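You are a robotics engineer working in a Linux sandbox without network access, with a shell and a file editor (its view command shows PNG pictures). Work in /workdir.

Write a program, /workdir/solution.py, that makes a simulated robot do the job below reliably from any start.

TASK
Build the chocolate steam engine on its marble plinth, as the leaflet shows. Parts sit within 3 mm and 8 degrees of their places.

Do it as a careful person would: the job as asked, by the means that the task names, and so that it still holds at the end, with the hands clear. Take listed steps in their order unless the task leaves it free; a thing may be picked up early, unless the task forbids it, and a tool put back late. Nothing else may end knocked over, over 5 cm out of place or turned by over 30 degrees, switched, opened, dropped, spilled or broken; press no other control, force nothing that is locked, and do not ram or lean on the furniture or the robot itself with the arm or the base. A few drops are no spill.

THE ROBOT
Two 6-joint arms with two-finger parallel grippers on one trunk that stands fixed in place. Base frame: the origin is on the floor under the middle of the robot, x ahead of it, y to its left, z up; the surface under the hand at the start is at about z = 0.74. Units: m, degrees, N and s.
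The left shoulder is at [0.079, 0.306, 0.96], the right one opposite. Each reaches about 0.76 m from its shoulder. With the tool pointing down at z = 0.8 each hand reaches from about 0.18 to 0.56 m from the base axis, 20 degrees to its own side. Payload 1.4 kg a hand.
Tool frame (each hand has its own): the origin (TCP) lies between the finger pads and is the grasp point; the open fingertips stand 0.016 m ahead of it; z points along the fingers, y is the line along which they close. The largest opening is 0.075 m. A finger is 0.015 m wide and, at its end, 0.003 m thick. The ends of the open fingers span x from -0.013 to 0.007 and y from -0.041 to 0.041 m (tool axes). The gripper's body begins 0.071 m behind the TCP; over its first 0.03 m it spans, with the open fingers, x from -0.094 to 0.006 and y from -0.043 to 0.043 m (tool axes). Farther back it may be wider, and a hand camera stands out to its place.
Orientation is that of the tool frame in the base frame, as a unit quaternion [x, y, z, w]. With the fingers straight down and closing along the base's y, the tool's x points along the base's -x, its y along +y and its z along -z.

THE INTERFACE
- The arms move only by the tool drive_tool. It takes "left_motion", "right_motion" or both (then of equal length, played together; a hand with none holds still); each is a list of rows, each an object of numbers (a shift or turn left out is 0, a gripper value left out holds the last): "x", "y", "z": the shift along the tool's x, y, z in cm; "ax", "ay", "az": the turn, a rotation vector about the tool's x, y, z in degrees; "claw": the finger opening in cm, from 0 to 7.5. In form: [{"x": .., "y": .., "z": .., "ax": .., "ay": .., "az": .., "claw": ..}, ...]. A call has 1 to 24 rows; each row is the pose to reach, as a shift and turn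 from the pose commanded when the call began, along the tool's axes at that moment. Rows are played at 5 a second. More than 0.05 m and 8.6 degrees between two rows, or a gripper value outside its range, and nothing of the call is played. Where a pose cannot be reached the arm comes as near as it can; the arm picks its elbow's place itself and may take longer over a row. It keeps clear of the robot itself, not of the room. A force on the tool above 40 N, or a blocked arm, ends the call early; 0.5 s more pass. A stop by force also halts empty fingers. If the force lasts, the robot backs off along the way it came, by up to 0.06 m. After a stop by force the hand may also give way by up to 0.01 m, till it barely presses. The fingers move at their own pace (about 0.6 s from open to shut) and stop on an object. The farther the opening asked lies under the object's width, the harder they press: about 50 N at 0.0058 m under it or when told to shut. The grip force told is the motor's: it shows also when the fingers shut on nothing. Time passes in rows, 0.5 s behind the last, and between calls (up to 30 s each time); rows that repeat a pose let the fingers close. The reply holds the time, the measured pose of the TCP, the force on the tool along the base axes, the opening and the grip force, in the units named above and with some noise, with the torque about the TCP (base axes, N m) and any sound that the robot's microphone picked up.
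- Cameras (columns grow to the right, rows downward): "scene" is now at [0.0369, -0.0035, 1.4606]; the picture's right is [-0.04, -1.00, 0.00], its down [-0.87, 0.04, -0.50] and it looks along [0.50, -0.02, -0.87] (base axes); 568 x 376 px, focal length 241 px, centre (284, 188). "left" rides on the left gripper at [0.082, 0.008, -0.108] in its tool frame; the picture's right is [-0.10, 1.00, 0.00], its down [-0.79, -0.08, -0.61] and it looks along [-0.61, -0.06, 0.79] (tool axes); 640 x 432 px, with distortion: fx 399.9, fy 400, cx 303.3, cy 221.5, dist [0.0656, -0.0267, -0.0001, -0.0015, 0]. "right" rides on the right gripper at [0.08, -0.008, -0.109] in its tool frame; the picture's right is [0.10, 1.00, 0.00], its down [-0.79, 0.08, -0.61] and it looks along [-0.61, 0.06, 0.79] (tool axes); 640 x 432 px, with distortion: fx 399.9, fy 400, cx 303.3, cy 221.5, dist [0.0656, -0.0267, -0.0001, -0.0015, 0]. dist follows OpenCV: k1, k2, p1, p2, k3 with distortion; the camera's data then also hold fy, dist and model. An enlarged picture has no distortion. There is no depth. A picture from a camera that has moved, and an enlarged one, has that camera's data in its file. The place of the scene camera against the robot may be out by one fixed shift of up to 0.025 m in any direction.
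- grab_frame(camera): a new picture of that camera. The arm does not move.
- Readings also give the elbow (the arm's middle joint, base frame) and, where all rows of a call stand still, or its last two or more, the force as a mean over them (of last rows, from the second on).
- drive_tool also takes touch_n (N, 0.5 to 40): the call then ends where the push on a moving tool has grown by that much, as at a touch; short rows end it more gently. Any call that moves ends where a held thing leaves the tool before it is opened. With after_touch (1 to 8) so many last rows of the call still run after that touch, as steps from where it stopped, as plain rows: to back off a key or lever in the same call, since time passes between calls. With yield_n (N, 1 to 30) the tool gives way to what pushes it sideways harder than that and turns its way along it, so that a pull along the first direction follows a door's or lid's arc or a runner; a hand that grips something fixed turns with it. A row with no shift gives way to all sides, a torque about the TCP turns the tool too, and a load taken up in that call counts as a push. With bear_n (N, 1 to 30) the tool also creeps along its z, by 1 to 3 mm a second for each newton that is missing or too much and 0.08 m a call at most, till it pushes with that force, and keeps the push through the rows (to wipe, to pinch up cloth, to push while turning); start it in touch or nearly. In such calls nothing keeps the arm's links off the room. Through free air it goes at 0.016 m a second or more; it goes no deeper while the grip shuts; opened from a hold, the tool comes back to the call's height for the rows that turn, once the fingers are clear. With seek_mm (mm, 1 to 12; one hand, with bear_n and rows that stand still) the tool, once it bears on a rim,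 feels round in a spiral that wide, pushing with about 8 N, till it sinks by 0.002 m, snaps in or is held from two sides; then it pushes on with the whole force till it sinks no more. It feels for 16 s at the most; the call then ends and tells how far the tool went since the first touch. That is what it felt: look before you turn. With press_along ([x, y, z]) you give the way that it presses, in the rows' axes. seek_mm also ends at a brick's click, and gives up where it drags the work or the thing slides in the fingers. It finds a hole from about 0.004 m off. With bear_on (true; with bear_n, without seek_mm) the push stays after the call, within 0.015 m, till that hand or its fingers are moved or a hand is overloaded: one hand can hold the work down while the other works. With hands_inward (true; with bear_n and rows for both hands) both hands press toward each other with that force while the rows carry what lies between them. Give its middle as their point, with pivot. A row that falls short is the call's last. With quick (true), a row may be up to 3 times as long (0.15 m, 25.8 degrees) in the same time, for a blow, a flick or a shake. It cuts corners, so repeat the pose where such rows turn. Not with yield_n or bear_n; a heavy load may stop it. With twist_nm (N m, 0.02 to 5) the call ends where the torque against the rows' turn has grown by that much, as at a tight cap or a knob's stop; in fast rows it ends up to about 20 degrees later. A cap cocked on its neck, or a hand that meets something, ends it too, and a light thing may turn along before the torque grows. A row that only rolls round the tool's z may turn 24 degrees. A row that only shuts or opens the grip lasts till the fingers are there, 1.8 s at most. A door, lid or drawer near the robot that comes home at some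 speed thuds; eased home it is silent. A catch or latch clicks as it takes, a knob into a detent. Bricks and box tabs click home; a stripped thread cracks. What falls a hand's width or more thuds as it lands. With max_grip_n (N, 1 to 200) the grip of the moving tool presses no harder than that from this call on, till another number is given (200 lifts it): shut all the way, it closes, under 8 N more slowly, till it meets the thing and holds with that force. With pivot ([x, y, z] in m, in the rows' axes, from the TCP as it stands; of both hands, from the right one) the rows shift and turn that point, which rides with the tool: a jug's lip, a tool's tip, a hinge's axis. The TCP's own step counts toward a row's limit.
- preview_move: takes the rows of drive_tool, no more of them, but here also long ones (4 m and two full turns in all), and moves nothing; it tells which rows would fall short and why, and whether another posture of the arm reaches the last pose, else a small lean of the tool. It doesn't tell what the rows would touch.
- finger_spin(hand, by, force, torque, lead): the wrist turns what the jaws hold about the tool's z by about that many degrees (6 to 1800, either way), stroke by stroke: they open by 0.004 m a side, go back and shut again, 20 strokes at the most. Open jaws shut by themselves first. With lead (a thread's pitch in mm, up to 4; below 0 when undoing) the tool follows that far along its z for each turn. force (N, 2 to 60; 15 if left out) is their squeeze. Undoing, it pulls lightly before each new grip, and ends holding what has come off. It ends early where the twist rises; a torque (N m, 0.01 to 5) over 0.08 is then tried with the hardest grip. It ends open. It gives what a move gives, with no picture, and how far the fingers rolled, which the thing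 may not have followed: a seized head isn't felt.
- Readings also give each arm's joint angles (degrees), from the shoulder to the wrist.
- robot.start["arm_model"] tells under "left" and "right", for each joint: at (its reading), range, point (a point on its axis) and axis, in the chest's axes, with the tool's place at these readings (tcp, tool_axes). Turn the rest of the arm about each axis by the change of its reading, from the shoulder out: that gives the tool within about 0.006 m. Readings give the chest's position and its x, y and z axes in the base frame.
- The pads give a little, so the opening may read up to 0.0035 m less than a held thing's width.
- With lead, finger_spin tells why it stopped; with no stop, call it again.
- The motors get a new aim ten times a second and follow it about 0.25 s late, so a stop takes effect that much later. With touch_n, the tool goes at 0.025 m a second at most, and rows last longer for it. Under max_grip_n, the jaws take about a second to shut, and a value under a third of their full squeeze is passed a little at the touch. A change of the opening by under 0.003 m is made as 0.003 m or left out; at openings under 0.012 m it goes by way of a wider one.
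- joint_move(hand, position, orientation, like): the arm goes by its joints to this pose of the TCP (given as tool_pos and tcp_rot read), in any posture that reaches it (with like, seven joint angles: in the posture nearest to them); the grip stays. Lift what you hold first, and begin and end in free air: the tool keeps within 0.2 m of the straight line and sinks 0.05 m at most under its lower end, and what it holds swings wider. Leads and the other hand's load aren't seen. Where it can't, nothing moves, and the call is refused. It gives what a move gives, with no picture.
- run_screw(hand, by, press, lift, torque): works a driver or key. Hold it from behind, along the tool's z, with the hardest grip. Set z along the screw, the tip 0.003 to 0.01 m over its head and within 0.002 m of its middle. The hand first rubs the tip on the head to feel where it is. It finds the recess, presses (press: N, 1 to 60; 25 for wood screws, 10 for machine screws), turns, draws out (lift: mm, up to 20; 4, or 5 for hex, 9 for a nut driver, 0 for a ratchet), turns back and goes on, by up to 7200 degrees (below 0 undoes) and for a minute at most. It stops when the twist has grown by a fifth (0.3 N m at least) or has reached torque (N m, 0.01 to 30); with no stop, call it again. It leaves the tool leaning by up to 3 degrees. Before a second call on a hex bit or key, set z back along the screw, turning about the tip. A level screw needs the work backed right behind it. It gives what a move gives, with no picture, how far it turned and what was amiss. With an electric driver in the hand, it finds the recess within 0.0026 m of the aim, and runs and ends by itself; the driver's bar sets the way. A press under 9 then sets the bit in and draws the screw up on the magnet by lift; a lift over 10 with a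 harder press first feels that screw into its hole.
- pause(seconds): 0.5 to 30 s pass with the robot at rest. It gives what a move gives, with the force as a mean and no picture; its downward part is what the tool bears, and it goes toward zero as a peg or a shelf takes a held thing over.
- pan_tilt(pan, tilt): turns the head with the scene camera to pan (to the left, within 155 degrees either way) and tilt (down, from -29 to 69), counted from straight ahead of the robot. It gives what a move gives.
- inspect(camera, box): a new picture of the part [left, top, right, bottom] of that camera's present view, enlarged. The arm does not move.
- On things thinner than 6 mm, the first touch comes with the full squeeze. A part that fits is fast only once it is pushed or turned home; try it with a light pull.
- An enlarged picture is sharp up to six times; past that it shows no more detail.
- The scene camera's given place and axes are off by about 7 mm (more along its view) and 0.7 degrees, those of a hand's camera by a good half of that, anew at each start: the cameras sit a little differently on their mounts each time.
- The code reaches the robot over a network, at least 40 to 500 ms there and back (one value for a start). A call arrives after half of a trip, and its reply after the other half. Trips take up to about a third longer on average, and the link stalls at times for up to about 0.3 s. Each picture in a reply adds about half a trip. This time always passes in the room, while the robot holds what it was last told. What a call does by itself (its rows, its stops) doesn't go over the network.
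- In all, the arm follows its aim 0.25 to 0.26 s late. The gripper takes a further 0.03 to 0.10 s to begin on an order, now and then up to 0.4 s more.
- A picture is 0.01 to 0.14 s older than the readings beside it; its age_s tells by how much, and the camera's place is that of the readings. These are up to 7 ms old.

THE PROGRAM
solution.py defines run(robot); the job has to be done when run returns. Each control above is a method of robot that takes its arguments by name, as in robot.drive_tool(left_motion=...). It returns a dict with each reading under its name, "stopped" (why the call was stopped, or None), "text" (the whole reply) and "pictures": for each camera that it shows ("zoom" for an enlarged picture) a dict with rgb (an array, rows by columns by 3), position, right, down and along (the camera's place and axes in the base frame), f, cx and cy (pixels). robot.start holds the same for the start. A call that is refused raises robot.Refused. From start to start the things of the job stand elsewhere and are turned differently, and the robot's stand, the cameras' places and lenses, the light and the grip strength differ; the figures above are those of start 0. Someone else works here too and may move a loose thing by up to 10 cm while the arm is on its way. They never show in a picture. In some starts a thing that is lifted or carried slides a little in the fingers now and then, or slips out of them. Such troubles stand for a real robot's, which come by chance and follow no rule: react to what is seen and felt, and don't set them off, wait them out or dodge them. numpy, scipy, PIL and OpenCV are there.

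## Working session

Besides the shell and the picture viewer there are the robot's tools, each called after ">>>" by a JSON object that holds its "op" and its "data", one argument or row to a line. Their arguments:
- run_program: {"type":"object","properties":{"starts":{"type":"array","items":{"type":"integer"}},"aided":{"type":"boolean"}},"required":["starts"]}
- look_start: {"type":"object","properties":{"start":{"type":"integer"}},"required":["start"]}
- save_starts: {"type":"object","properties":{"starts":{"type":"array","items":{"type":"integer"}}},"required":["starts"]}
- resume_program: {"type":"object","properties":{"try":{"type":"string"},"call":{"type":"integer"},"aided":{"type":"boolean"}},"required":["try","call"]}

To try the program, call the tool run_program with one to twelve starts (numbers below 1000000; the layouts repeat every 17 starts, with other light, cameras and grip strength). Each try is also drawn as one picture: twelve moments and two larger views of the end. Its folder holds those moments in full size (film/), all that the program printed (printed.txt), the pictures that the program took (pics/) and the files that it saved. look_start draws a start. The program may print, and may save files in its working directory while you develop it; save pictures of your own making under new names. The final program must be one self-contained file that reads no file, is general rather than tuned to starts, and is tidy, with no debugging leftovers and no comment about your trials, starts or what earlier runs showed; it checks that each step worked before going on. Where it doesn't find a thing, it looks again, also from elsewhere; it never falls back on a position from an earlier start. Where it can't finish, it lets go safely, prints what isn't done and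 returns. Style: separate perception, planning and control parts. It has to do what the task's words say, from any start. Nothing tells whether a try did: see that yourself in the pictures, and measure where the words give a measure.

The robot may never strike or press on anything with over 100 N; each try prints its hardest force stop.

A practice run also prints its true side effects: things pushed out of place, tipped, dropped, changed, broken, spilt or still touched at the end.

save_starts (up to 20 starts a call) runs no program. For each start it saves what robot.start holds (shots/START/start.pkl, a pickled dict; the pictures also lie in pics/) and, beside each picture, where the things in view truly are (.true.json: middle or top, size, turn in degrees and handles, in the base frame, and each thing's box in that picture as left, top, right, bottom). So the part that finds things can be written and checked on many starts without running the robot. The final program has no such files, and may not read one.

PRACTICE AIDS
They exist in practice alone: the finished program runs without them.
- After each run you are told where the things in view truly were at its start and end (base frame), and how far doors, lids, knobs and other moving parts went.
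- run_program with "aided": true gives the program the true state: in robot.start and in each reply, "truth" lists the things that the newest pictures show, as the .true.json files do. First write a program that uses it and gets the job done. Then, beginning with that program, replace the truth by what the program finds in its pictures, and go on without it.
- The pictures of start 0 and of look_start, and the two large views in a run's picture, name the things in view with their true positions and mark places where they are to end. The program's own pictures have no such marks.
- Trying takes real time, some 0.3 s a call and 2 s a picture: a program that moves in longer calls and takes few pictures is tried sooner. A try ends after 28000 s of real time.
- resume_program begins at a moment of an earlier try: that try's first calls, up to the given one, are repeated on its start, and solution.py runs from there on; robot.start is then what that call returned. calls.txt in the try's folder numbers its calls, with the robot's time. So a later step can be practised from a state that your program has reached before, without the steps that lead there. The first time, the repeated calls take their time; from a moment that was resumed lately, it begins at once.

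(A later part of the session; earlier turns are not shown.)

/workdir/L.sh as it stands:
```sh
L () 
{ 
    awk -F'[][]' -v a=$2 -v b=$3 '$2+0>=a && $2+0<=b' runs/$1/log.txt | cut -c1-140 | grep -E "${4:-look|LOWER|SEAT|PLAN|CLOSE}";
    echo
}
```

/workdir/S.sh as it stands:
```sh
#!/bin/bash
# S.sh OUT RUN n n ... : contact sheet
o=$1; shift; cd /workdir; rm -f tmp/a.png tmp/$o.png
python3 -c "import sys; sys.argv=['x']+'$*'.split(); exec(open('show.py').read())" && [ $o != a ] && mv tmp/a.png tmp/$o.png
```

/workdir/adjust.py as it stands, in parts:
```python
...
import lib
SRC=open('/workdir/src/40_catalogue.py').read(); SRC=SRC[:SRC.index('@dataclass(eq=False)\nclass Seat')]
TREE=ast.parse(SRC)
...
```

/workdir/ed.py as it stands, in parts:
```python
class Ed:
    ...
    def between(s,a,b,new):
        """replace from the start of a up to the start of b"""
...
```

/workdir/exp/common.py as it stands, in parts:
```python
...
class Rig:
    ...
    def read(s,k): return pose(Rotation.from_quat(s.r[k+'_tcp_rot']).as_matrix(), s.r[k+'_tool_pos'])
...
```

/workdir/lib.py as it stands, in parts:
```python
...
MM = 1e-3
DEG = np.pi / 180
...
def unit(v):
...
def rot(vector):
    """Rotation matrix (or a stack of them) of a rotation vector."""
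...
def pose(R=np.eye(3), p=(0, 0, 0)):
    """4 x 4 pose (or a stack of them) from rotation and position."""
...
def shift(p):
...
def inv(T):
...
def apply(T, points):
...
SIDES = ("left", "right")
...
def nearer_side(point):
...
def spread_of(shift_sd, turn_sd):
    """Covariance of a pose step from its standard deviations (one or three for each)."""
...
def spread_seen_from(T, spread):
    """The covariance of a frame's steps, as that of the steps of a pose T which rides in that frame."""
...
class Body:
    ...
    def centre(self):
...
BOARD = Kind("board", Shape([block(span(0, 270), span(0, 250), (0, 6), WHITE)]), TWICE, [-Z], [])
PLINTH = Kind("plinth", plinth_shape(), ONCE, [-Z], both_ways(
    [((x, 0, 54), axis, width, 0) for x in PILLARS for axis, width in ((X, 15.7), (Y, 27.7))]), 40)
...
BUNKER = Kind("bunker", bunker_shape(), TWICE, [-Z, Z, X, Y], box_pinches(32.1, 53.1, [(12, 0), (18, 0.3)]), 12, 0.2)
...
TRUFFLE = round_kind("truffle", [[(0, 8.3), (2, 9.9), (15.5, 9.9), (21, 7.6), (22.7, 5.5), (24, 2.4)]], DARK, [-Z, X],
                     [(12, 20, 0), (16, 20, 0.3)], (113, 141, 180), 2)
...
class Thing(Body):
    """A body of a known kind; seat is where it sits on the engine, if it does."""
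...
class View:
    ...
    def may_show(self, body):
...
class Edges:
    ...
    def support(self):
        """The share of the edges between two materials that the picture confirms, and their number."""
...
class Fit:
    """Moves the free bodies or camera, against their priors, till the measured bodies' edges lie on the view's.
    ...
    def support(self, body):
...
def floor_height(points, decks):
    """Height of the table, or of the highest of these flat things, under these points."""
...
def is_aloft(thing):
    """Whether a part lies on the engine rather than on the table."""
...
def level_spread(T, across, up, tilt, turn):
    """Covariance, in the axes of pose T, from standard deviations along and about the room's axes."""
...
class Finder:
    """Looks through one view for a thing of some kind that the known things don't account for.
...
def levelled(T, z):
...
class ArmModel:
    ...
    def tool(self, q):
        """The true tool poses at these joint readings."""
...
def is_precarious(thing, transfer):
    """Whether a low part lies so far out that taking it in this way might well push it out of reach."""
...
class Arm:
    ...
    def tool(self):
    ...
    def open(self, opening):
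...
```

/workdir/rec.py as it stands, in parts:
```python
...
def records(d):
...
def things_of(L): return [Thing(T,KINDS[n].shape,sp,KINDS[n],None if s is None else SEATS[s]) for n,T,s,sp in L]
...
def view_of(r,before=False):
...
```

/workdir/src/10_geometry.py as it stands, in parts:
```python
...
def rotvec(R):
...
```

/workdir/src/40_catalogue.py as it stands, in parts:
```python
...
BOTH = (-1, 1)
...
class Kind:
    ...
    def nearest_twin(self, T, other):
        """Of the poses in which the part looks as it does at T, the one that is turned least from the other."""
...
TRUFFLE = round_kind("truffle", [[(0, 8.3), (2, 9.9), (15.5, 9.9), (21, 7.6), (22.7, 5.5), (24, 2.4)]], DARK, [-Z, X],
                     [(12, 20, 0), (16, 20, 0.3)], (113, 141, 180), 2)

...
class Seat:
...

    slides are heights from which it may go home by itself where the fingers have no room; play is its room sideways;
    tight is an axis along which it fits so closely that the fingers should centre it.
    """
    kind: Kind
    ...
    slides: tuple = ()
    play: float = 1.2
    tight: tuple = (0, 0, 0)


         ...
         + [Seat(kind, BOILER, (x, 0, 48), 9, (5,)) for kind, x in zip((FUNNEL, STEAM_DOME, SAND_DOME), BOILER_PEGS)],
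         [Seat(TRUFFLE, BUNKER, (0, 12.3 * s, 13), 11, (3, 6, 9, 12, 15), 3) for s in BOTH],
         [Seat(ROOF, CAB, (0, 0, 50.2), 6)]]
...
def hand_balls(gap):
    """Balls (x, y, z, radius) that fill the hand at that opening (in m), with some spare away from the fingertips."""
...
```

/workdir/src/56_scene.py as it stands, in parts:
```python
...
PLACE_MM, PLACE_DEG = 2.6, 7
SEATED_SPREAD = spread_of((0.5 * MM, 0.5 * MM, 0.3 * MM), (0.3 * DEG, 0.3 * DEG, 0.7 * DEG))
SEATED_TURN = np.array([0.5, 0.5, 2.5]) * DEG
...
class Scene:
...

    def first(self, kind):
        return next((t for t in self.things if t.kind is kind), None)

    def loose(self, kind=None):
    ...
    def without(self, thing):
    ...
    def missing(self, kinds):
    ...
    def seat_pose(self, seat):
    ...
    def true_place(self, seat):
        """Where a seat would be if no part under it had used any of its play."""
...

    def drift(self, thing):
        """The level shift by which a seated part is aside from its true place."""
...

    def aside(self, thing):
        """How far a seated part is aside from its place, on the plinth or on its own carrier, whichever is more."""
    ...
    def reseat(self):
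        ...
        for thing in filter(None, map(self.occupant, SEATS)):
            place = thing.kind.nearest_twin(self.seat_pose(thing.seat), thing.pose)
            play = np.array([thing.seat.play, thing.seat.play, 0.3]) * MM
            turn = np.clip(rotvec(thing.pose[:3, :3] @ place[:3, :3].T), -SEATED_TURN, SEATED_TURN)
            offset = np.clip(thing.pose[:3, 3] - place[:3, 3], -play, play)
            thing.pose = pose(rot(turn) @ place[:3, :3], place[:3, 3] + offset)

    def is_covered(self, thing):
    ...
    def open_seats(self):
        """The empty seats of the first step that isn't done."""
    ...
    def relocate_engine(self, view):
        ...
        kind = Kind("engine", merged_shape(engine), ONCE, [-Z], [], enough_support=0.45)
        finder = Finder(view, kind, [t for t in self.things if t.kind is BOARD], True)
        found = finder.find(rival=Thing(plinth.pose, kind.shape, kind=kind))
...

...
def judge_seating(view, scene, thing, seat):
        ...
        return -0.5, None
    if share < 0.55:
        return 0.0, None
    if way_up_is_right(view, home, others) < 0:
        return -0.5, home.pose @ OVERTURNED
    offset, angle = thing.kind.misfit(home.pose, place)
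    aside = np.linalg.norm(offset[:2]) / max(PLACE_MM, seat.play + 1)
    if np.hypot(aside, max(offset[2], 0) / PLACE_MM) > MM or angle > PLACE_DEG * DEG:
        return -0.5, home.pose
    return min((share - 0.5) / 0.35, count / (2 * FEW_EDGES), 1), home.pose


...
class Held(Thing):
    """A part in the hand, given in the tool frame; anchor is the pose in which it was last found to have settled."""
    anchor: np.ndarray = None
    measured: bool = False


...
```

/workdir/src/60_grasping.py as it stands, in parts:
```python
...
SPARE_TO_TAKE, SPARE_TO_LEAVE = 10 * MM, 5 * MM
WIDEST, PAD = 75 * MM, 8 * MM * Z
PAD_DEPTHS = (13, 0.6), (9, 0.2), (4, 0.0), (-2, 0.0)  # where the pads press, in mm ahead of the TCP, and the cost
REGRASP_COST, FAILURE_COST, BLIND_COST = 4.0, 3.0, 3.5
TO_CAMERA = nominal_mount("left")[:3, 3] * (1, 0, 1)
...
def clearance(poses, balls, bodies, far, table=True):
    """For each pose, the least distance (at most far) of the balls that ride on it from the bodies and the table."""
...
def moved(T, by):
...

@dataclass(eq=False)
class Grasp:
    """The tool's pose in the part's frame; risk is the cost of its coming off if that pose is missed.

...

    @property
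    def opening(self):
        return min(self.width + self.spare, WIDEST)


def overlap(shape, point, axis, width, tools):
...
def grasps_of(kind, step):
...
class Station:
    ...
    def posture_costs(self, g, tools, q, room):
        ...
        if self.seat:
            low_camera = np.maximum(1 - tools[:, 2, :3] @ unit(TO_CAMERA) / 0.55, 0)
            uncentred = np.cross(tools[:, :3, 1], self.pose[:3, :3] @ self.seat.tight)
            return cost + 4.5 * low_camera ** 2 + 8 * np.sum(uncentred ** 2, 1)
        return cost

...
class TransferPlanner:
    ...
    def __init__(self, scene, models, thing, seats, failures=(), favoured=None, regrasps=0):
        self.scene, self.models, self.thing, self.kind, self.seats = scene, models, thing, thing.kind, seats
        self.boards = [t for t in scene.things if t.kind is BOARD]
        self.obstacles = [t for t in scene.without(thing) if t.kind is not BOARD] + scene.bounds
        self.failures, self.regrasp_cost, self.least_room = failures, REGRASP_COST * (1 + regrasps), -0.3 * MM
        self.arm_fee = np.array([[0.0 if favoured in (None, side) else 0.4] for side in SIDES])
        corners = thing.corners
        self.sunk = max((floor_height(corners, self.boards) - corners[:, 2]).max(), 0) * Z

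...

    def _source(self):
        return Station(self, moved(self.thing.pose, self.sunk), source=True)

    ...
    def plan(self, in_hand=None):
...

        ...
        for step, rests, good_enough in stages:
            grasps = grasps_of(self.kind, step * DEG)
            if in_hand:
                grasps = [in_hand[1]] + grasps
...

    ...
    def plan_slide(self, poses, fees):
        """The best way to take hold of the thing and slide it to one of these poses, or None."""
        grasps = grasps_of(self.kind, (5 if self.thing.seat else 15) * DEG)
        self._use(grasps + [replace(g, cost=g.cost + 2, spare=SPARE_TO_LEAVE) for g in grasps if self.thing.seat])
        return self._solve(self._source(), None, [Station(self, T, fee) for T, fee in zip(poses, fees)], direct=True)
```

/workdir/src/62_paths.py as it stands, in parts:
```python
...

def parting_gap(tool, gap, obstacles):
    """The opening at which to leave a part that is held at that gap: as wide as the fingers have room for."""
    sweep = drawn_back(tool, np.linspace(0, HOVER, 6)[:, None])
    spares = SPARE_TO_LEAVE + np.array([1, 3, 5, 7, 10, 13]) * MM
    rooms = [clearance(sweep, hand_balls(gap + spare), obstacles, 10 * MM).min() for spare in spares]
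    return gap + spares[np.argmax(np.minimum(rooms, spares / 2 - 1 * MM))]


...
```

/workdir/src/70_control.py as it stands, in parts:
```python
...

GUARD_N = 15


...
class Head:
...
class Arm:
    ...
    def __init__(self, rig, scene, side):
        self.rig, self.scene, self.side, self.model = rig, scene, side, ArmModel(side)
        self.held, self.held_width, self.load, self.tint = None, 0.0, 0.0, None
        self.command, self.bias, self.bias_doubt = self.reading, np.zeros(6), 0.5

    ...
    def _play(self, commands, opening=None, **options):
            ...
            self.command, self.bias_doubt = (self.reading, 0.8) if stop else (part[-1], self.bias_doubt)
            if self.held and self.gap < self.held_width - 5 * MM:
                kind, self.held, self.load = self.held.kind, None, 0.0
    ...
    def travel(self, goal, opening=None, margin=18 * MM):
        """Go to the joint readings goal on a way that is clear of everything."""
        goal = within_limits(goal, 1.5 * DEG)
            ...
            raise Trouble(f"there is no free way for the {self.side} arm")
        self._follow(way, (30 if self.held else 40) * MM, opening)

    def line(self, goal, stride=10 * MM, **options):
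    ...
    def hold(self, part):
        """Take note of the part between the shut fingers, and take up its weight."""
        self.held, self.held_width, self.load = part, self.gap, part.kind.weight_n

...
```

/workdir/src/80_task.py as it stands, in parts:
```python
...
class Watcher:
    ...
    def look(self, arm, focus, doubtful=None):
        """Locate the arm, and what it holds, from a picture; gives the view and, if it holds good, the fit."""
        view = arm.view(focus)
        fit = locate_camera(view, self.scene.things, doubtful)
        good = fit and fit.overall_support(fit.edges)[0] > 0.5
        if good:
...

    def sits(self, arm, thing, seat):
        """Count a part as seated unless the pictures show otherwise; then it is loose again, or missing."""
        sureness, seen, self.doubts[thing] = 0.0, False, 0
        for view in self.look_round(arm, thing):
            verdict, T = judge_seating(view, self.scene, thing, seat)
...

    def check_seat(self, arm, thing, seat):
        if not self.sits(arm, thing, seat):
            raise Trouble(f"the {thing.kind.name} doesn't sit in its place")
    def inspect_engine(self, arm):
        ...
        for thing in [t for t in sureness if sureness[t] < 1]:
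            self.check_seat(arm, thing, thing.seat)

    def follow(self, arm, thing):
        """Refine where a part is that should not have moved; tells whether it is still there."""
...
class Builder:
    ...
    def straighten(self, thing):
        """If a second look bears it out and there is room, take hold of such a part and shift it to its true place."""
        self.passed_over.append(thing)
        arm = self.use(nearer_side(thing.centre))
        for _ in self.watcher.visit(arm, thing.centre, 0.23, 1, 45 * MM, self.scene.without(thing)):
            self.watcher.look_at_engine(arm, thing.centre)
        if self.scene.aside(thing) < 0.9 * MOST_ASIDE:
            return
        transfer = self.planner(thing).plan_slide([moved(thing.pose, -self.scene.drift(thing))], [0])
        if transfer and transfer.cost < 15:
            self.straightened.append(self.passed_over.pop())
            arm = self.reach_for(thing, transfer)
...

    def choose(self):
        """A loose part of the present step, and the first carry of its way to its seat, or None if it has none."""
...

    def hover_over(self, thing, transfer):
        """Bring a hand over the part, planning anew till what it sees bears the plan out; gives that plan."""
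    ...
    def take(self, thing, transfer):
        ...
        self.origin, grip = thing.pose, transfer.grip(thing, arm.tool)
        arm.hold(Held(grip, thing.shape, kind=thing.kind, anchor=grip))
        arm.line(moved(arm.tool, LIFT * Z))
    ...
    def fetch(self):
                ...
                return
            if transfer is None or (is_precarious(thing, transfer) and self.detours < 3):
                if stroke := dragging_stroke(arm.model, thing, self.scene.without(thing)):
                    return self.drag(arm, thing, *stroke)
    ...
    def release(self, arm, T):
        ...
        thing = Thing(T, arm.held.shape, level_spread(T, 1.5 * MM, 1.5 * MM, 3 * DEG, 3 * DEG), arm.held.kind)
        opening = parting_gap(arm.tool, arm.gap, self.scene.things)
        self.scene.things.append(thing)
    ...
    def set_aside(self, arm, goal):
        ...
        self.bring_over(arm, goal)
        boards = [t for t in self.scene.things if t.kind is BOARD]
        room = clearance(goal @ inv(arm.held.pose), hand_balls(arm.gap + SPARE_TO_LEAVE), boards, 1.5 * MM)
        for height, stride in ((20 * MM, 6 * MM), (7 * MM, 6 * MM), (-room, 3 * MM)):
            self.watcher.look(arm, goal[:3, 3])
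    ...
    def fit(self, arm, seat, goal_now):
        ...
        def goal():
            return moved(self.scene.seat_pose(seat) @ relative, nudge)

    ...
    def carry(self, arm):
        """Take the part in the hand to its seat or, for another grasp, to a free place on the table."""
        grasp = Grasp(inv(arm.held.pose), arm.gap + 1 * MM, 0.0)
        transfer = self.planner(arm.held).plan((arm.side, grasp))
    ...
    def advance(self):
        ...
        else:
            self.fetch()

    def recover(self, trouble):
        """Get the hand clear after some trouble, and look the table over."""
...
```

```bash
cd /workdir && cat > tmp/t.py <<'E'
from rec import *
import lib
lib.SIZE_DOUBT=1.5*MM
for d in ['030_start31','030_start73','030_start33','030_start25','030_start32','030_start34']:
    R=records(d); out=[]
    for n,r in R.items():
        if 'mount' not in r: continue
        T=things_of(r['things']); cam=r['camera']
        for t in T:
            if t.kind is TRUFFLE and not t.seat and not is_aloft(t) and t.pose[2,2]>.9:
                loc=apply(inv(cam),t.centre)
                if 0.08<loc[2]<0.2 and abs(loc[0]/loc[2])<0.3 and -0.4<loc[1]/loc[2]<0.2:
                    v,TT,held=view_of(r); tt=min([x for x in TT if x.kind is TRUFFLE],key=lambda x:np.linalg.norm(x.centre-t.centre))
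                    floor=float(floor_height(tt.centre[None],[b for b in TT if b.kind is BOARD])[0]); dz=tt.pose[2,3]-floor
                    tt.pose=levelled(tt.pose,floor); tt.spread=level_spread(tt.pose,3*MM,0.05*MM,0.1*DEG,1*DEG)
                    f=Fit(v,[x for x in TT if v.may_show(x)],[tt],[tt],reaches=(3*MM,2*MM,1.2*MM))
                    out.append(f'{n}:dz{dz*1e3:+.1f} d{19.8*(1+f.swells[0,:2].mean()):.1f} h{24*(1+f.swells[0,2]):.1f} s{f.support(tt)[0]:.2f}')
    print(d,' | '.join(out[:9]))
E
python3 -c "exec(open('tmp/t.py').read())"; grep -o '"name": "coal truffle"[^}]*' shots/[0-5]/pics/*scene*.true.json | grep -o 'size[^]]*' | sort | uniq -c; sed -n '/^class Shape/,/def distance/p' src/30_solids.py
```

```text
030_start31 123:dz-1.9 d19.6 h24.6 s0.99 | 124:dz-1.5 d19.7 h24.8 s1.00 | 125:dz-1.0 d19.8 h24.2 s0.93 | 133:dz-1.2 d19.1 h23.7 s1.00 | 134:dz-2.1 d18.9 h23.5 s0.99 | 135:dz-1.2 d18.9 h23.6 s0.96
030_start73 124:dz-0.4 d19.7 h24.1 s1.00 | 125:dz-0.1 d19.8 h24.1 s1.00 | 126:dz+0.2 d20.0 h24.0 s1.00 | 135:dz-0.7 d19.7 h25.6 s1.00 | 136:dz-0.3 d19.8 h25.7 s0.99 | 137:dz-0.3 d19.8 h26.2 s0.90 | 139:dz-0.3 d18.1 h25.2 s1.00 | 140:dz-4.3 d18.4 h24.9 s0.99 | 141:dz-4.9 d18.6 h25.0 s0.89
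030_start33 139:dz-2.1 d19.6 h24.0 s0.94 | 140:dz-1.6 d19.7 h24.1 s0.95 | 141:dz-1.3 d19.6 h24.9 s0.78 | 150:dz-0.2 d19.6 h24.5 s1.00 | 151:dz+0.1 d19.5 h24.5 s1.00 | 152:dz+0.2 d19.5 h24.4 s1.00
030_start25 119:dz-0.1 d19.7 h24.8 s1.00 | 120:dz-0.0 d19.4 h26.3 s0.97 | 121:dz-0.2 d19.5 h23.8 s1.00 | 149:dz-0.2 d19.7 h24.3 s1.00 | 150:dz-0.3 d19.7 h24.0 s1.00 | 151:dz-0.1 d19.8 h24.1 s0.99 | 162:dz-0.7 d19.8 h22.2 s1.00 | 163:dz+0.1 d19.9 h21.8 s1.00 | 164:dz+0.4 d19.9 h23.7 s0.98
030_start32 146:dz-0.6 d19.7 h23.7 s1.00 | 147:dz-0.3 d20.0 h23.5 s1.00 | 148:dz-0.4 d19.7 h24.3 s1.00
030_start34 148:dz+0.4 d19.6 h23.8 s1.00 | 149:dz-0.2 d19.6 h24.0 s1.00 | 150:dz+0.1 d20.0 h23.3 s0.90 | 165:dz-3.2 d19.6 h23.6 s0.96 | 166:dz-2.3 d19.7 h23.5 s0.92 | 167:dz-1.4 d19.9 h23.5 s0.68
     12 size": [0.02, 0.02, 0.024
class Shape:
    """A rigid union of convex pieces; a round one has a spin axis through its origin."""

    def __init__(self, pieces, spin_axis=None):
        self.pieces, self.spin_axis = pieces, spin_axis
        self.corners = np.vstack([p.corners for p in pieces])
        self.low, self.high = self.corners.min(0), self.corners.max(0)
        self.centre = (self.low + self.high) / 2
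        self.radius = np.linalg.norm(self.corners - self.centre, axis=1).max()
        self.centres, self.radii = np.array([p.centre for p in pieces]), np.array([p.radius for p in pieces])
        self.edge_ends = np.vstack([p.edge_ends for p in pieces])
        self.edge_normals = np.vstack([p.edge_normals for p in pieces])
        self.edge_sharp = np.sum(self.edge_normals[:, 0] * self.edge_normals[:, 1], 1) < np.cos(40 * DEG)

    def cast(self, origin, rays, hits, owner):
        """Enter into hits where these unit rays (in the shape's frame) meet the shape first."""
        towards = self.centres - origin
        reach = np.sqrt(np.maximum(np.sum(towards ** 2, 1) - self.radii ** 2, 0))
        near = towards @ rays.T >= np.where(reach > 0, reach, -np.inf)[:, None]
        for k in np.flatnonzero(near.any(1)):
            piece, index = self.pieces[k], np.flatnonzero(near[k])
            gap = piece.offsets - piece.normals @ origin
            front = gap < 0
            if not front.any():
                continue
            nearness = (piece.normals / np.where(np.abs(gap) < 1e-9, 1e-9, gap)[:, None]) @ rays[index].T
            entry = nearness[front].min(0)
            met = (entry > nearness[~front].max(0)) & (entry > hits.nearness[index])
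            index = index[met]
            hits.nearness[index], hits.material[index], hits.owner[index] = entry[met], piece.material, owner
            hits.normal[index] = piece.normals[front][nearness[front][:, met].argmin(0)]

    def distance(self, points, far):
```

```bash
cd /workdir && cat > tmp/t.py <<'E'
from rec import *
import lib
lib.SIZE_DOUBT=0.01*MM
for d in ['030_start31','030_start73','030_start33','030_start25','030_start32','030_start34','030_start19','030_start24']:
    R=records(d); out=''; last=None
    for n,r in R.items():
        if not r.get('held') or r['held'][0]!='truffle': last=None; continue
        v,T,held=view_of(r); tool=r['camera']@inv(r['mount']); v.riders=v.riders[:-1]
        t=Thing(tool@held.pose,TRUFFLE.shape,kind=TRUFFLE); c0=t.centre; s=unit(c0-v.eye)
        t.spread=spread_seen_from(shift(-t.shape.centre),spread_of(6*MM,3*DEG))
        f=Fit(v,[x for x in T if v.may_show(x)]+[t],[t],[t],reaches=(2*MM,2*MM,1.2*MM))
        if last is None: out+=f"\n {d[-2:]}:{n} gap {r['gap']*1e3:.1f} in tool {(apply(held.pose,t.shape.centre)*1e3).round(1)}:"
        last=n
        if f.support(t)[1]>50 and f.support(t)[0]>.85: out+=f' {(t.centre-c0)@s*1e3:+.1f}'
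    print(out[1:])
E
python3 -c "exec(open('tmp/t.py').read())"; . ./L.sh; L 030_start31 721 738 "." | cut -c1-150; ./S.sh b 030_start31 133 134 135 136
```

```text
 31:126 gap 18.5 in tool [-1.8 -0.1 13.5]: +2.3 +2.9 +2.1
 31:136 gap 17.0 in tool [ 3.1 -0.1 17.9]: +1.7
 73:127 gap 18.1 in tool [ 0.   0.1 12.5]: +1.5
 73:142 gap 16.5 in tool [-0.3  0.5 17.7]: +9.9
 33:142 gap 18.5 in tool [-2.3 -0.2 11.9]: +2.5 +2.1 +1.9
 33:153 gap 18.1 in tool [ 1.7  0.1 16.1]: +2.0 +1.4
 25:152 gap 15.7 in tool [-0.4  0.  11.4]:
 25:165 gap 18.2 in tool [-0.7 -0.3  9.5]: +2.0 +2.0
 32:149 gap 17.5 in tool [-1.2  0.3 14.5]: +1.6 +1.7 +0.6
 32:162 gap 18.8 in tool [-3.   0.1 14.6]: +1.6 -0.2
 34:151 gap 18.2 in tool [-1.5  0.  13.3]: +1.1 +1.0 -0.7
 34:168 gap 18.5 in tool [ 0.5  0.2 12. ]: +1.1 +1.5 +1.3
 19:134 gap 18.6 in tool [ 0.7 -0.1 17.5]: +0.4 +0.7
 19:158 gap 18.2 in tool [ 6.1  0.9 14.3]:
 19:166 gap 15.7 in tool [-0.8 -0.4 14.7]:
 24:152 gap 16.2 in tool [-2.3  0.1  7.9]:
 24:160 gap 17.8 in tool [-2.3 -0.7 15.7]:
 24:181 gap 19.5 in tool [0.4 0.1 9.7]: -0.0 +0.1
 24:189 gap 18.2 in tool [ 3.1  0.  16.8]: +1.0 +0.9 -0.1 +4.5
[ 721] look132 d=1.1mm 0.3deg sup 0.89 boar:0.01/59 
[ 721] SEATED True truffle [-1.3 0.1 -0.] 0.1
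[ 721] PLAN truffle (425,-172,745) 4^ yaw-0 -> l cost 8.0/2 w20 seat11 (495,70,852) 45v yaw-151 from (420,-167,771) 41v yaw135 3s
[ 722] travel l q=[-52 51 77 13 3 -7] miss [1.1 -0.1 0.6] 0.2
[ 725] look133 d=2.8mm 0.2deg sup 0.96  
[ 725] identified truffle [1.4 -0.5 -0.8] 2.0 views 1
[ 726] line miss [0.3 0.2 -0.3] 0.2 F=[-0. -1. -0.]
[ 729] look134 d=1.2mm 0.1deg sup 0.90  
[ 730] line miss [-0.1 -0.1 0.1] 0.1 F=[-1. 1. 1.]
[ 733] look135 d=0.7mm 0.0deg sup 0.96  
[ 734] settle True n=1 to [0. 0.8 -0.5] 0.1
[ 737] CLOSE gap 17.0 F 4.8 moved [0.9 -0.4 -0.4]
[ 738] line miss [-0.2 -0.1 1.1] 0.3 F=[0. 1. -0.]
```

View /workdir/tmp/b.png

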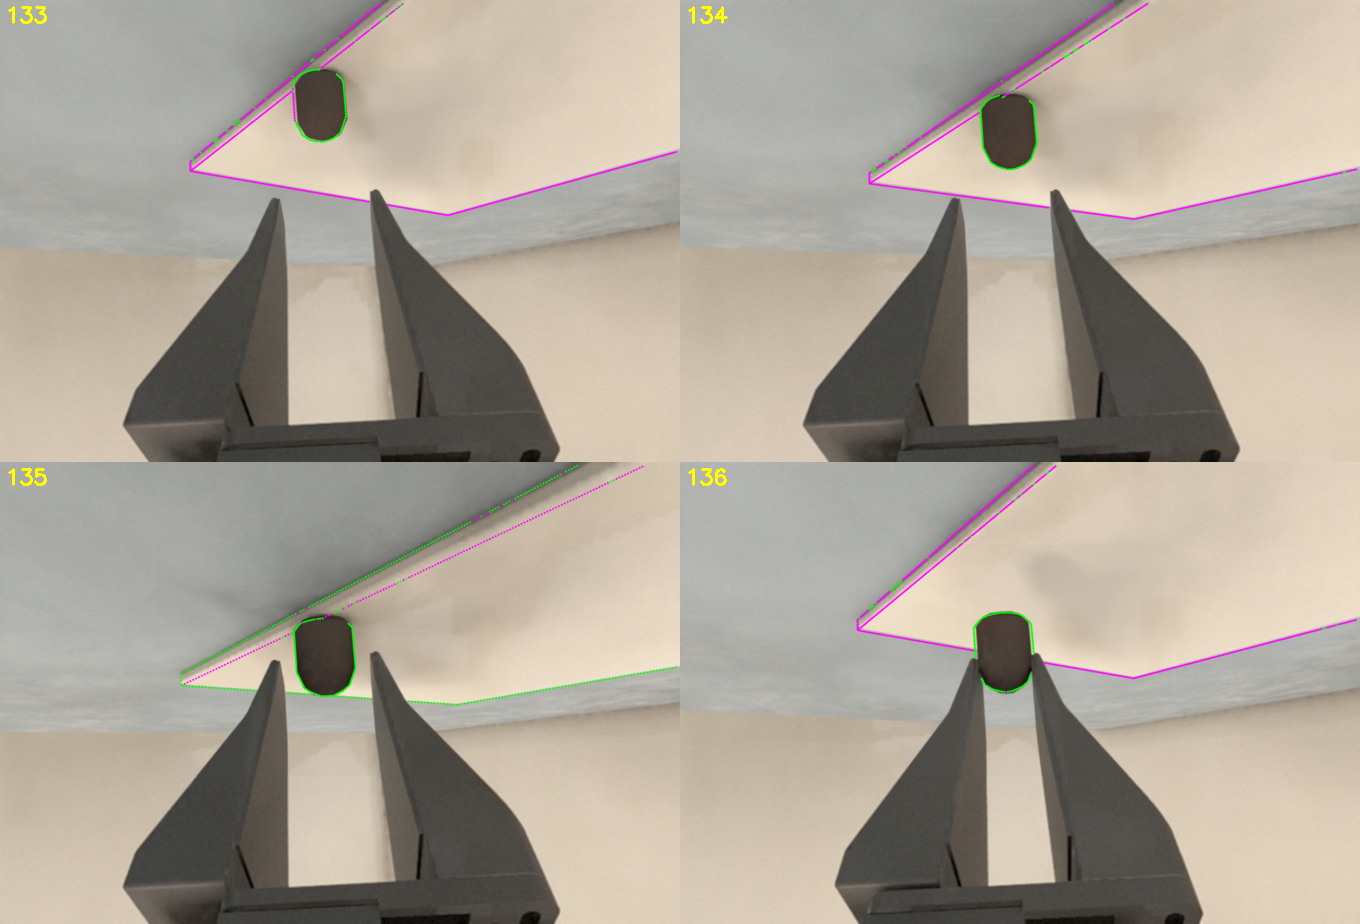

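```bash
cd /workdir && cat > tmp/t.py <<'E'
from rec import *
import lib
R=records('030_start31')
for n in (137,138,139,140):
    r=R[n]; v,T,held=view_of(r); tool=r['camera']@inv(r['mount']); b=[t for t in T if t.kind is BUNKER][0]; P=[t for t in T if t.kind is PLINTH][0]
    c=apply(tool@held.pose,held.shape.centre); o=[t for t in T if t.kind is TRUFFLE][0]
    print(n,'truffle-bunker',(c-b.centre)*1e3,'other',(o.centre-b.centre)*1e3,'bunker-plinth',(b.centre-P.centre)*1e3,'sight',unit(c-v.eye),np.linalg.norm(c-v.eye))
    for sd in (0.01,0.2):
        lib.SIZE_DOUBT=sd*MM
        v,T,held=view_of(r); b=[t for t in T if t.kind is BUNKER][0]; b.spread=spread_of(5*MM,2*DEG); c0=b.centre
        f=Fit(v,[x for x in T if v.may_show(x)],[b],[b],reaches=(2*MM,2*MM,1.2*MM)); print('   bunker free',(b.centre-c0)*1e3,f.support(b))
        v.riders=v.riders[:-1]; t=Thing(tool@held.pose,TRUFFLE.shape,kind=TRUFFLE); c0=t.centre; t.spread=spread_seen_from(shift(-t.shape.centre),spread_of(6*MM,3*DEG))
        f=Fit(v,[x for x in T if v.may_show(x)]+[t],[t],[t],reaches=(2*MM,2*MM,1.2*MM)); print('   held free',(t.centre-c0)*1e3,f.support(t),f.swells*100)
E
python3 -c "exec(open('tmp/t.py').read())"; ./S.sh b 030_start31 crop 137 138 139 140
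```

```text
137 truffle-bunker [12.91 -2.53 75.83] other [-11.82   1.3   13.16] bunker-plinth [ -1.2  -78.24  47.7 ] sight [ 0.85  0.43 -0.31] 0.14836891327169782
   bunker free [ 0.55  0.35 -0.68] (0.9912643276373061, 147)
   held free [-1.15 -0.45  0.4 ] (0.8438696271661889, 119) [[-0.01 -0.01  0.01]]
   bunker free [ 0.05  0.12 -0.28] (0.9901322829472075, 146)
   held free [ 1.64  0.84 -0.59] (0.9977632856945001, 115) [[-5.13 -4.82  5.91]]
138 truffle-bunker [12.19 -2.14 35.86] other [-11.98   1.41  13.08] bunker-plinth [ -1.18 -78.39  47.65] sight [ 0.84  0.42 -0.33] 0.14836280233724272
   bunker free [ 0.33  0.21 -0.32] (0.977352904961188, 159)
   held free [ 2.54  1.13 -0.47] (0.9478864456464632, 115) [[-0.01 -0.02  0.02]]
   bunker free [ 0.38  0.25 -0.32] (0.9731404195884278, 158)
   held free [ 1.59  0.79 -0.6 ] (0.971820059081675, 116) [[-4.93 -4.79  5.8 ]]
139 truffle-bunker [11.65 -0.02 27.46] other [-11.94   1.37  13.09] bunker-plinth [ -1.16 -78.36  47.62] sight [ 0.84  0.43 -0.32] 0.14811840012613034
   bunker free [ 0.37  0.24 -0.29] (0.9732435791315353, 96)
   held free [-2.78 -1.01  1.04] (0.7981993727074885, 105) [[-0.01 -0.    0.01]]
   bunker free [ 0.34  0.22 -0.24] (0.9642533260788225, 97)
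   held free [ 0.66  0.3  -0.23] (0.9049940270009208, 104) [[-3.84 -3.45  4.51]]
140 truffle-bunker [12.94  0.25 17.64] other [-11.91   1.8   13.28] bunker-plinth [ -1.21 -78.48  47.53] sight [ 0.85  0.43 -0.31] 0.14826704652792416
   bunker free [ 0.19  0.12 -0.17] (0.9505847869541711, 105)
   held free [ 2.82  1.36 -0.81] (0.8090029622656425, 69) [[-0.01 -0.01  0.01]]
   bunker free [ 0.2   0.13 -0.13] (0.9572873834026233, 104)
   held free [ 3.59  1.69 -1.12] (0.7988119467757934, 67) [[-1.73 -1.74  1.82]]
```

View /workdir/tmp/b.png

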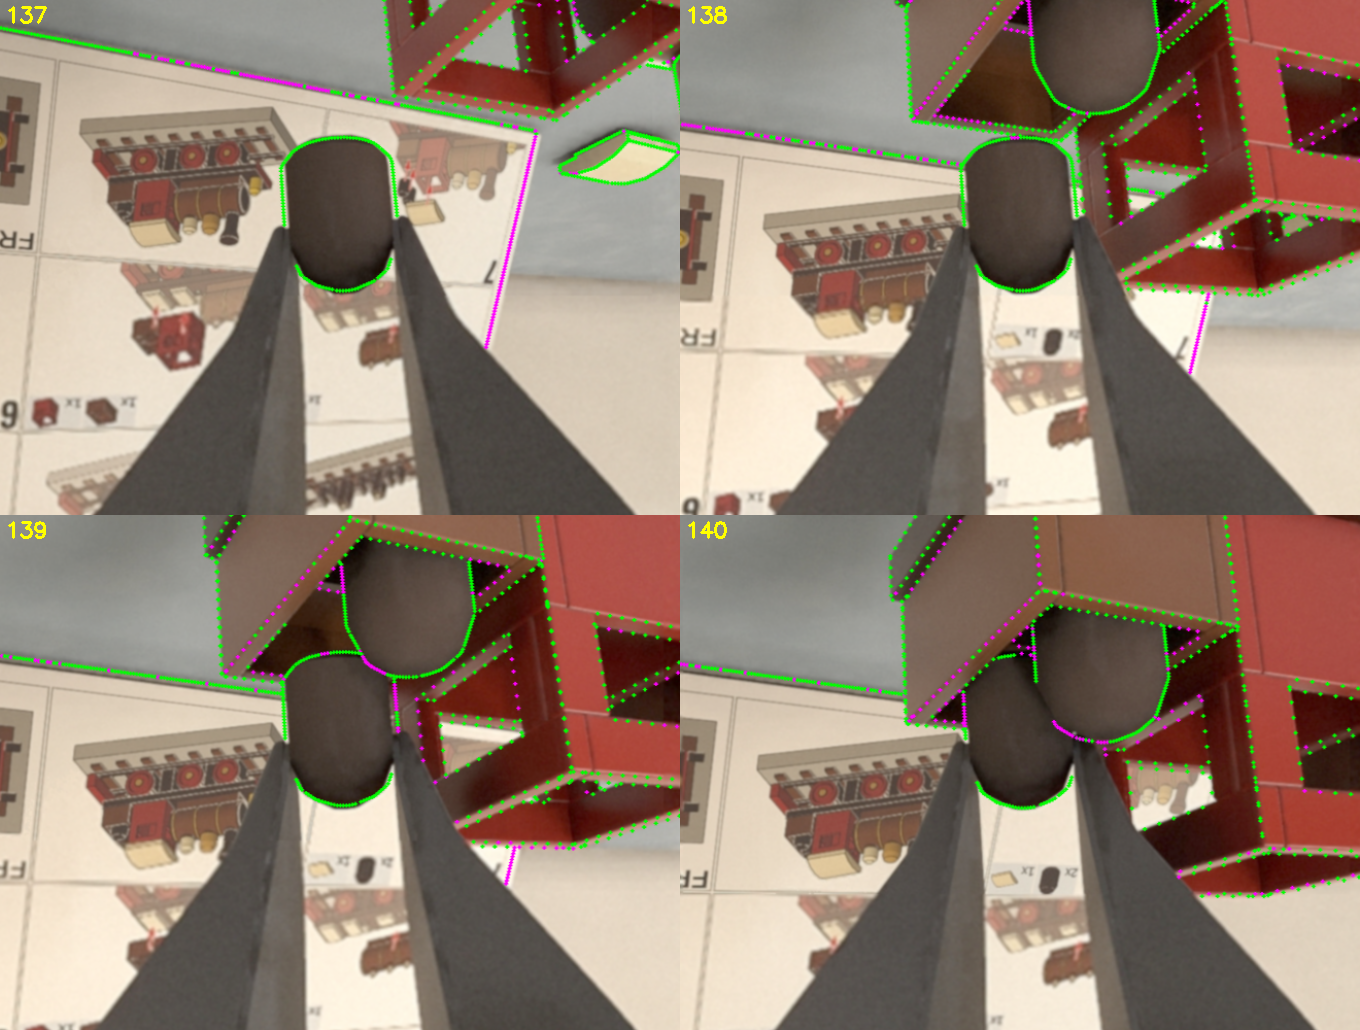

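```bash
cd /workdir && cp -r src old/src_c12 && cat > tmp/e.py <<'E'
exec(open('/workdir/ed.py').read())
with Ed('40_catalogue.py') as R:
    R('(113, 141, 180), 2)','(113, 141, 180), 1)')
    R('''    slides are heights from which it may go home by itself where the fingers have no room; play is its room sideways;
    tight is an axis along which it fits so closely that the fingers should centre it.
''','''    slides are heights from which it may go home by itself where the fingers have no room; play is its room along each
    axis; tight is an axis along which the fingers should centre it; steep is the sine of the least angle at which the
    hand camera should look down on it.
''')
    R('''    play: float = 1.2
    tight: tuple = (0, 0, 0)
''','''    play: tuple = CLOSE_PLAY
    tight: tuple = (0, 0, 0)
    steep: float = 0.55
''')
    R('''@dataclass(eq=False)
class Seat:''','''CLOSE_PLAY = 1.2, 1.2, 0.3


@dataclass(eq=False)
class Seat:''')
    R('(3, 6, 9, 12, 15), 3) for s in BOTH],','(3, 6, 9, 12, 15), (3, 1.2, 0.3), steep=0.8) for s in BOTH],')
with Ed('56_scene.py') as R:
    R('''    def drift(self, thing):''','''    def best_place(self, seat):
        """A seat's pose, shifted half way to its true place as far as it has play to spare."""
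        T, spare = self.seat_pose(seat), np.subtract(seat.play, CLOSE_PLAY) * MM
        return T @ shift(np.clip((inv(T) @ self.true_place(seat))[:3, 3] / 2, -spare, spare))

    def drift(self, thing):''')
    R('''            place = thing.kind.nearest_twin(self.seat_pose(thing.seat), thing.pose)
            play = np.array([thing.seat.play, thing.seat.play, 0.3]) * MM
            turn = np.clip(rotvec(thing.pose[:3, :3] @ place[:3, :3].T), -SEATED_TURN, SEATED_TURN)
            offset = np.clip(thing.pose[:3, 3] - place[:3, 3], -play, play)
            thing.pose = pose(rot(turn) @ place[:3, :3], place[:3, 3] + offset)
''','''            T, play = self.seat_pose(thing.seat), np.array(thing.seat.play) * MM
            R = thing.kind.nearest_twin(T, thing.pose)[:3, :3]
            turn = np.clip(rotvec(thing.pose[:3, :3] @ R.T), -SEATED_TURN, SEATED_TURN)
            thing.pose = pose(rot(turn) @ R, apply(T, np.clip((inv(T) @ thing.pose)[:3, 3], -play, play)))

    def ground(self):
        """Keep the round parts that stand on the table at its height: they are too small for their size to tell it."""
        for thing in self.loose():
            height = thing.pose[2, 3] - floor_height(thing.pose[:3, 3], self.boards)
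            if thing.shape.spin_axis is not None and thing.pose[2, 2] > 0.98 and abs(height) < 3.5 * MM:
                thing.pose = shift(-height * Z) @ thing.pose
''')
    R('''    def first(self, kind):''','''    @property
    def boards(self):
        return [t for t in self.things if t.kind is BOARD]

    def first(self, kind):''')
    R('Finder(view, kind, [t for t in self.things if t.kind is BOARD], True)','Finder(view, kind, self.boards, True)')
    R('''    if share < 0.55:
        return 0.0, None
''','''    if share < 0.55:
        return 0.1, None
''')
    R('''    aside = np.linalg.norm(offset[:2]) / max(PLACE_MM, seat.play + 1)
    if np.hypot(aside, max(offset[2], 0) / PLACE_MM) > MM or angle > PLACE_DEG * DEG:
''','''    aside = np.linalg.norm(offset[:2]) / max(PLACE_MM, max(seat.play) + 1)
    if np.hypot(aside, max(offset[2], 0) / PLACE_MM) > MM or angle > max(PLACE_DEG * DEG, 3 * MM / thing.shape.radius):
''')
    R('''    """A part in the hand, given in the tool frame; anchor is the pose in which it was last found to have settled."""
    anchor: np.ndarray = None
''','''    """A part in the hand, given in the tool frame.

    anchor is the pose in which it was last found to have settled; width is what it measures there unsqueezed.
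    """
    anchor: np.ndarray = None
    width: float = 0.0
''')
with Ed('60_grasping.py') as R:
    R('''WIDEST, PAD = 75 * MM, 8 * MM * Z
''','''WIDEST, JAW_STEP, JAW_LEAD, PAD = 75 * MM, 3 * MM, 1.35 * MM, 8 * MM * Z
''')
    R('''        return min(self.width + self.spare, WIDEST)
''','''        """The jaws shut in steps; from this opening one of them ends just far enough into a soft part to hold it."""
        return min(self.width + JAW_LEAD + JAW_STEP * round((self.spare - JAW_LEAD) / JAW_STEP), WIDEST)
''')
    R('''            low_camera = np.maximum(1 - tools[:, 2, :3] @ unit(TO_CAMERA) / 0.55, 0)
''','''            low_camera = np.maximum(self.seat.steep - tools[:, 2, :3] @ unit(TO_CAMERA), 0)
''')
    R('cost + 4.5 * low_camera ** 2','cost + 15 * low_camera ** 2')
    R('''        self.boards = [t for t in scene.things if t.kind is BOARD]
''','''        self.boards = scene.boards
''')
    R('''    def _source(self):''','''    def _grasps(self, step):
        """Pinches that many degrees apart; on the engine, where room is scarce, also with the jaws barely open."""
        grasps = grasps_of(self.kind, step * DEG)
        return grasps + [replace(g, cost=g.cost + 2, spare=SPARE_TO_LEAVE) for g in grasps if self.aloft]

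    def _source(self):''')
    R('''        corners = thing.corners
        self.sunk =''','''        corners, self.aloft = thing.corners, thing in scene.things and is_aloft(thing)
        self.sunk =''')
    R('''            grasps = grasps_of(self.kind, step * DEG)
            if in_hand:''','''            grasps = self._grasps(step)
            if in_hand:''')
    R('''        grasps = grasps_of(self.kind, (5 if self.thing.seat else 15) * DEG)
        self._use(grasps + [replace(g, cost=g.cost + 2, spare=SPARE_TO_LEAVE) for g in grasps if self.thing.seat])
        return self._solve(self._source(), None, [Station(self, T, fee) for T, fee in zip(poses, fees)], direct=True)''',
'''        self._use(self._grasps(15))
        return self._solve(self._source(), None, [Station(self, T, fee) for T, fee in zip(poses, fees)], direct=True)

    def plan_shift(self, by):
        """The best way to take hold of a seated part and shift it a little, if may be along the fingers' closing."""
        self._use(self._grasps(5))
        seat = replace(self.thing.seat, tight=0.6 * unit(by) @ self.thing.pose[:3, :3])
        return self._solve(self._source(), None, [Station(self, moved(self.thing.pose, by), seat=seat)], most=15)''')
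with Ed('62_paths.py') as R:
    R('''def parting_gap(tool, gap, obstacles):
    """The opening at which to leave a part that is held at that gap: as wide as the fingers have room for."""''',
'''def parting_gap(tool, width, obstacles):
    """The opening at which to leave a part of that width: as wide as the fingers have room for."""''')
    R('np.array([1, 3, 5, 7, 10, 13]) * MM','np.array([0, 2, 4, 6, 9, 12]) * MM')
    R('hand_balls(gap + spare)','hand_balls(width + spare)')
    R('return gap + spares[np.argmax(np.minimum(rooms, spares / 2 - 1 * MM))]','return width + spares[np.argmax(np.minimum(rooms, spares / 2 - 0.5 * MM))]')
with Ed('70_control.py') as R:
    R('GUARD_N = 15\n','GUARD_N, FULL_GRIP_N = 15, 200\n')
    R('self.held, self.held_width, self.load, self.tint','self.held, self.held_gap, self.load, self.tint')
    R('self.gap < self.held_width - 5 * MM','self.gap < self.held_gap - 5 * MM')
    R('self.held, self.held_width, self.load = part','self.held, self.held_gap, self.load = part')
    R('''        """Go to the joint readings goal on a way that is clear of everything."""''',
      '''        """Go to the joint readings goal on a way that is clear of everything, and set the empty fingers.

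        These come to an opening exactly only from some way off, and with no limit on their force.
        """''')
    R('''        self._follow(way, (30 if self.held else 40) * MM, opening)
''','''        self._follow(way, (30 if self.held else 40) * MM, opening, **({"max_grip_n": FULL_GRIP_N} if opening else {}))
        if opening and abs(self.gap - opening) > 0.4 * MM:
            for gap in (opening + 2 * JAW_STEP, opening):
                self._play(np.array([self.command] * 4), min(gap, WIDEST))
''')
with Ed('80_task.py') as R:
    R('''        view = arm.view(focus)
        fit = locate_camera''','''        view = arm.view(focus)
        self.scene.ground()
        fit = locate_camera''')
    R('''    def sits(self, arm, thing, seat):
        """Count a part as seated unless the pictures show otherwise; then it is loose again, or missing."""
        sureness, seen, self.doubts[thing] = 0.0, False, 0
''','''    def sits(self, arm, thing, seat, sureness=0.0):
        """Whether the pictures, and how sure it was before, speak for a part sitting there.

        If not, it is loose again, or missing.
        """
        seen, self.doubts[thing] = False, 0
''')
    R('''    def check_seat(self, arm, thing, seat):
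        if not self.sits(arm, thing, seat):''','''    def check_seat(self, arm, thing, seat, sureness=0.0):
        if not self.sits(arm, thing, seat, sureness):''')
    R('''            self.check_seat(arm, thing, thing.seat)

    def follow''','''            self.check_seat(arm, thing, thing.seat, 0.5 if sureness[thing] > -0.5 else 0.0)

    def look_into(self, arm, seat):
        """Look whether a missing part is in or on that seat after all; tells whether it is."""
        thing = Thing(self.scene.seat_pose(seat), seat.kind.shape, SEATED_SPREAD, seat.kind)
        self.scene.things.append(thing)
        self.sits(arm, thing, seat, -0.15)
        return thing in self.scene.things

    def follow''')
    R('''        """If a second look bears it out and there is room, take hold of such a part and shift it to its true place."""''',
      '''        """If more looks bear it out and there is room, take hold of such a part and shift it to its true place."""''')
    R('''        for _ in self.watcher.visit(arm, thing.centre, 0.23, 1, 45 * MM, self.scene.without(thing)):
            self.watcher.look_at_engine(arm, thing.centre)
        if self.scene.aside(thing) < 0.9 * MOST_ASIDE:
            return
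        transfer = self.planner(thing).plan_slide([moved(thing.pose, -self.scene.drift(thing))], [0])
        if transfer and transfer.cost < 15:
''','''        for _ in self.watcher.visit(arm, thing.centre, 0.23, 2, 45 * MM, self.scene.without(thing)):
            self.watcher.look_at_engine(arm, thing.centre)
            if self.scene.aside(thing) < 0.9 * MOST_ASIDE:
                return
        if transfer := self.planner(thing).plan_shift(-self.scene.drift(thing)):
''')
    R.between('    def choose(self):','    def hover_over(','''    def wanted(self):
        """The loose parts of the present step, in the order in which to try them."""
        kinds = [seat.kind for seat in self.scene.open_seats()]
        here = self.active.tool[:3, 3] if self.active else np.zeros(3)
        return sorted((t for t in self.scene.loose() if t.kind in kinds),
                      key=lambda t: (kinds.index(t.kind), np.linalg.norm(t.centre - here)))

    def search(self):
        """Look for the missing parts of the present step with the hand cameras: on the table, then in their seats."""
        seats = self.scene.open_seats()
        for kind, side in itertools.product(dict.fromkeys(seat.kind for seat in seats), SIDES):
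            self.watcher.sweep(self.use(side), kind)
            if self.wanted():
                return
        for seat in seats:
            if self.watcher.look_into(self.use(nearer_side(self.scene.seat_pose(seat)[:3, 3])), seat):
                return
        raise Trouble(f"the {seats[0].kind.name} is nowhere to be seen")

    def choose(self):
        """A wanted part, and the first carry of its way to its seat, or None if it has none."""
        parts = self.wanted()
        for thing in parts:
            if transfer := self.planner(thing).plan():
                return thing, transfer
        return parts[self.detours % len(parts)], None

''')
    R('''        arm.hold(Held(grip, thing.shape, kind=thing.kind, anchor=grip))''','''        arm.hold(Held(grip, thing.shape, kind=thing.kind, anchor=grip, width=max(transfer.grasp.width, arm.gap + MM)))''')
    R('''            if transfer is None or (is_precarious(thing, transfer) and self.detours < 3):
''','''            if not is_aloft(thing) and (transfer is None or (is_precarious(thing, transfer) and self.detours < 3)):
''')
    R('parting_gap(arm.tool, arm.gap, self.scene.things)','parting_gap(arm.tool, arm.held.width, self.scene.things)')
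    R('''        boards = [t for t in self.scene.things if t.kind is BOARD]
        room = clearance(goal @ inv(arm.held.pose), hand_balls(arm.gap + SPARE_TO_LEAVE), boards, 1.5 * MM)
''','''        room = clearance(goal @ inv(arm.held.pose), hand_balls(arm.gap + SPARE_TO_LEAVE), self.scene.boards, 1.5 * MM)
''')
    R('return moved(self.scene.seat_pose(seat) @ relative, nudge)','return moved(self.scene.best_place(seat) @ relative, nudge)')
    R('Grasp(inv(arm.held.pose), arm.gap + 1 * MM, 0.0)','Grasp(inv(arm.held.pose), arm.held.width)')
    R('''        else:
            self.fetch()
''','''        elif self.wanted():
            self.fetch()
        elif self.scene.open_seats():
            self.search()
''')
E
python3 tmp/e.py; grep -n "R.between\|def between" -A8 ed.py | head -30; sed -n '/def wanted/,/def hover_over/p' src/80_task.py | tail -12; awk 'length>120{print FILENAME":"FNR}' src/*.py; grep -n "held_width\|plan_slide" exp/dbg.py rec.py sim.py | cut -c1-80
```

```text
5:    def between(s,a,b,new):
6-        """replace from the start of a up to the start of b"""
7-        assert s.t.count(a)==1,(s.t.count(a),a); i=s.t.index(a); j=s.t.index(b,i+1) if b else len(s.t); s.t=s.t[:i]+new+s.t[j:]; return s
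8-    def __enter__(s): return s
9-    def __exit__(s,e,*a):
10-        if e is None: open(s.p,'w').write(s.t)
                return
        raise Trouble(f"the {seats[0].kind.name} is nowhere to be seen")

    def choose(self):
        """A wanted part, and the first carry of its way to its seat, or None if it has none."""
        parts = self.wanted()
        for thing in parts:
            if transfer := self.planner(thing).plan():
                return thing, transfer
        return parts[self.detours % len(parts)], None

    def hover_over(self, thing, transfer):
exp/dbg.py:9:def dump_held(a): return a.held and (a.held.kind.name,a.held.pose,a
exp/dbg.py:90:@wrap(TransferPlanner,'plan_slide')
```

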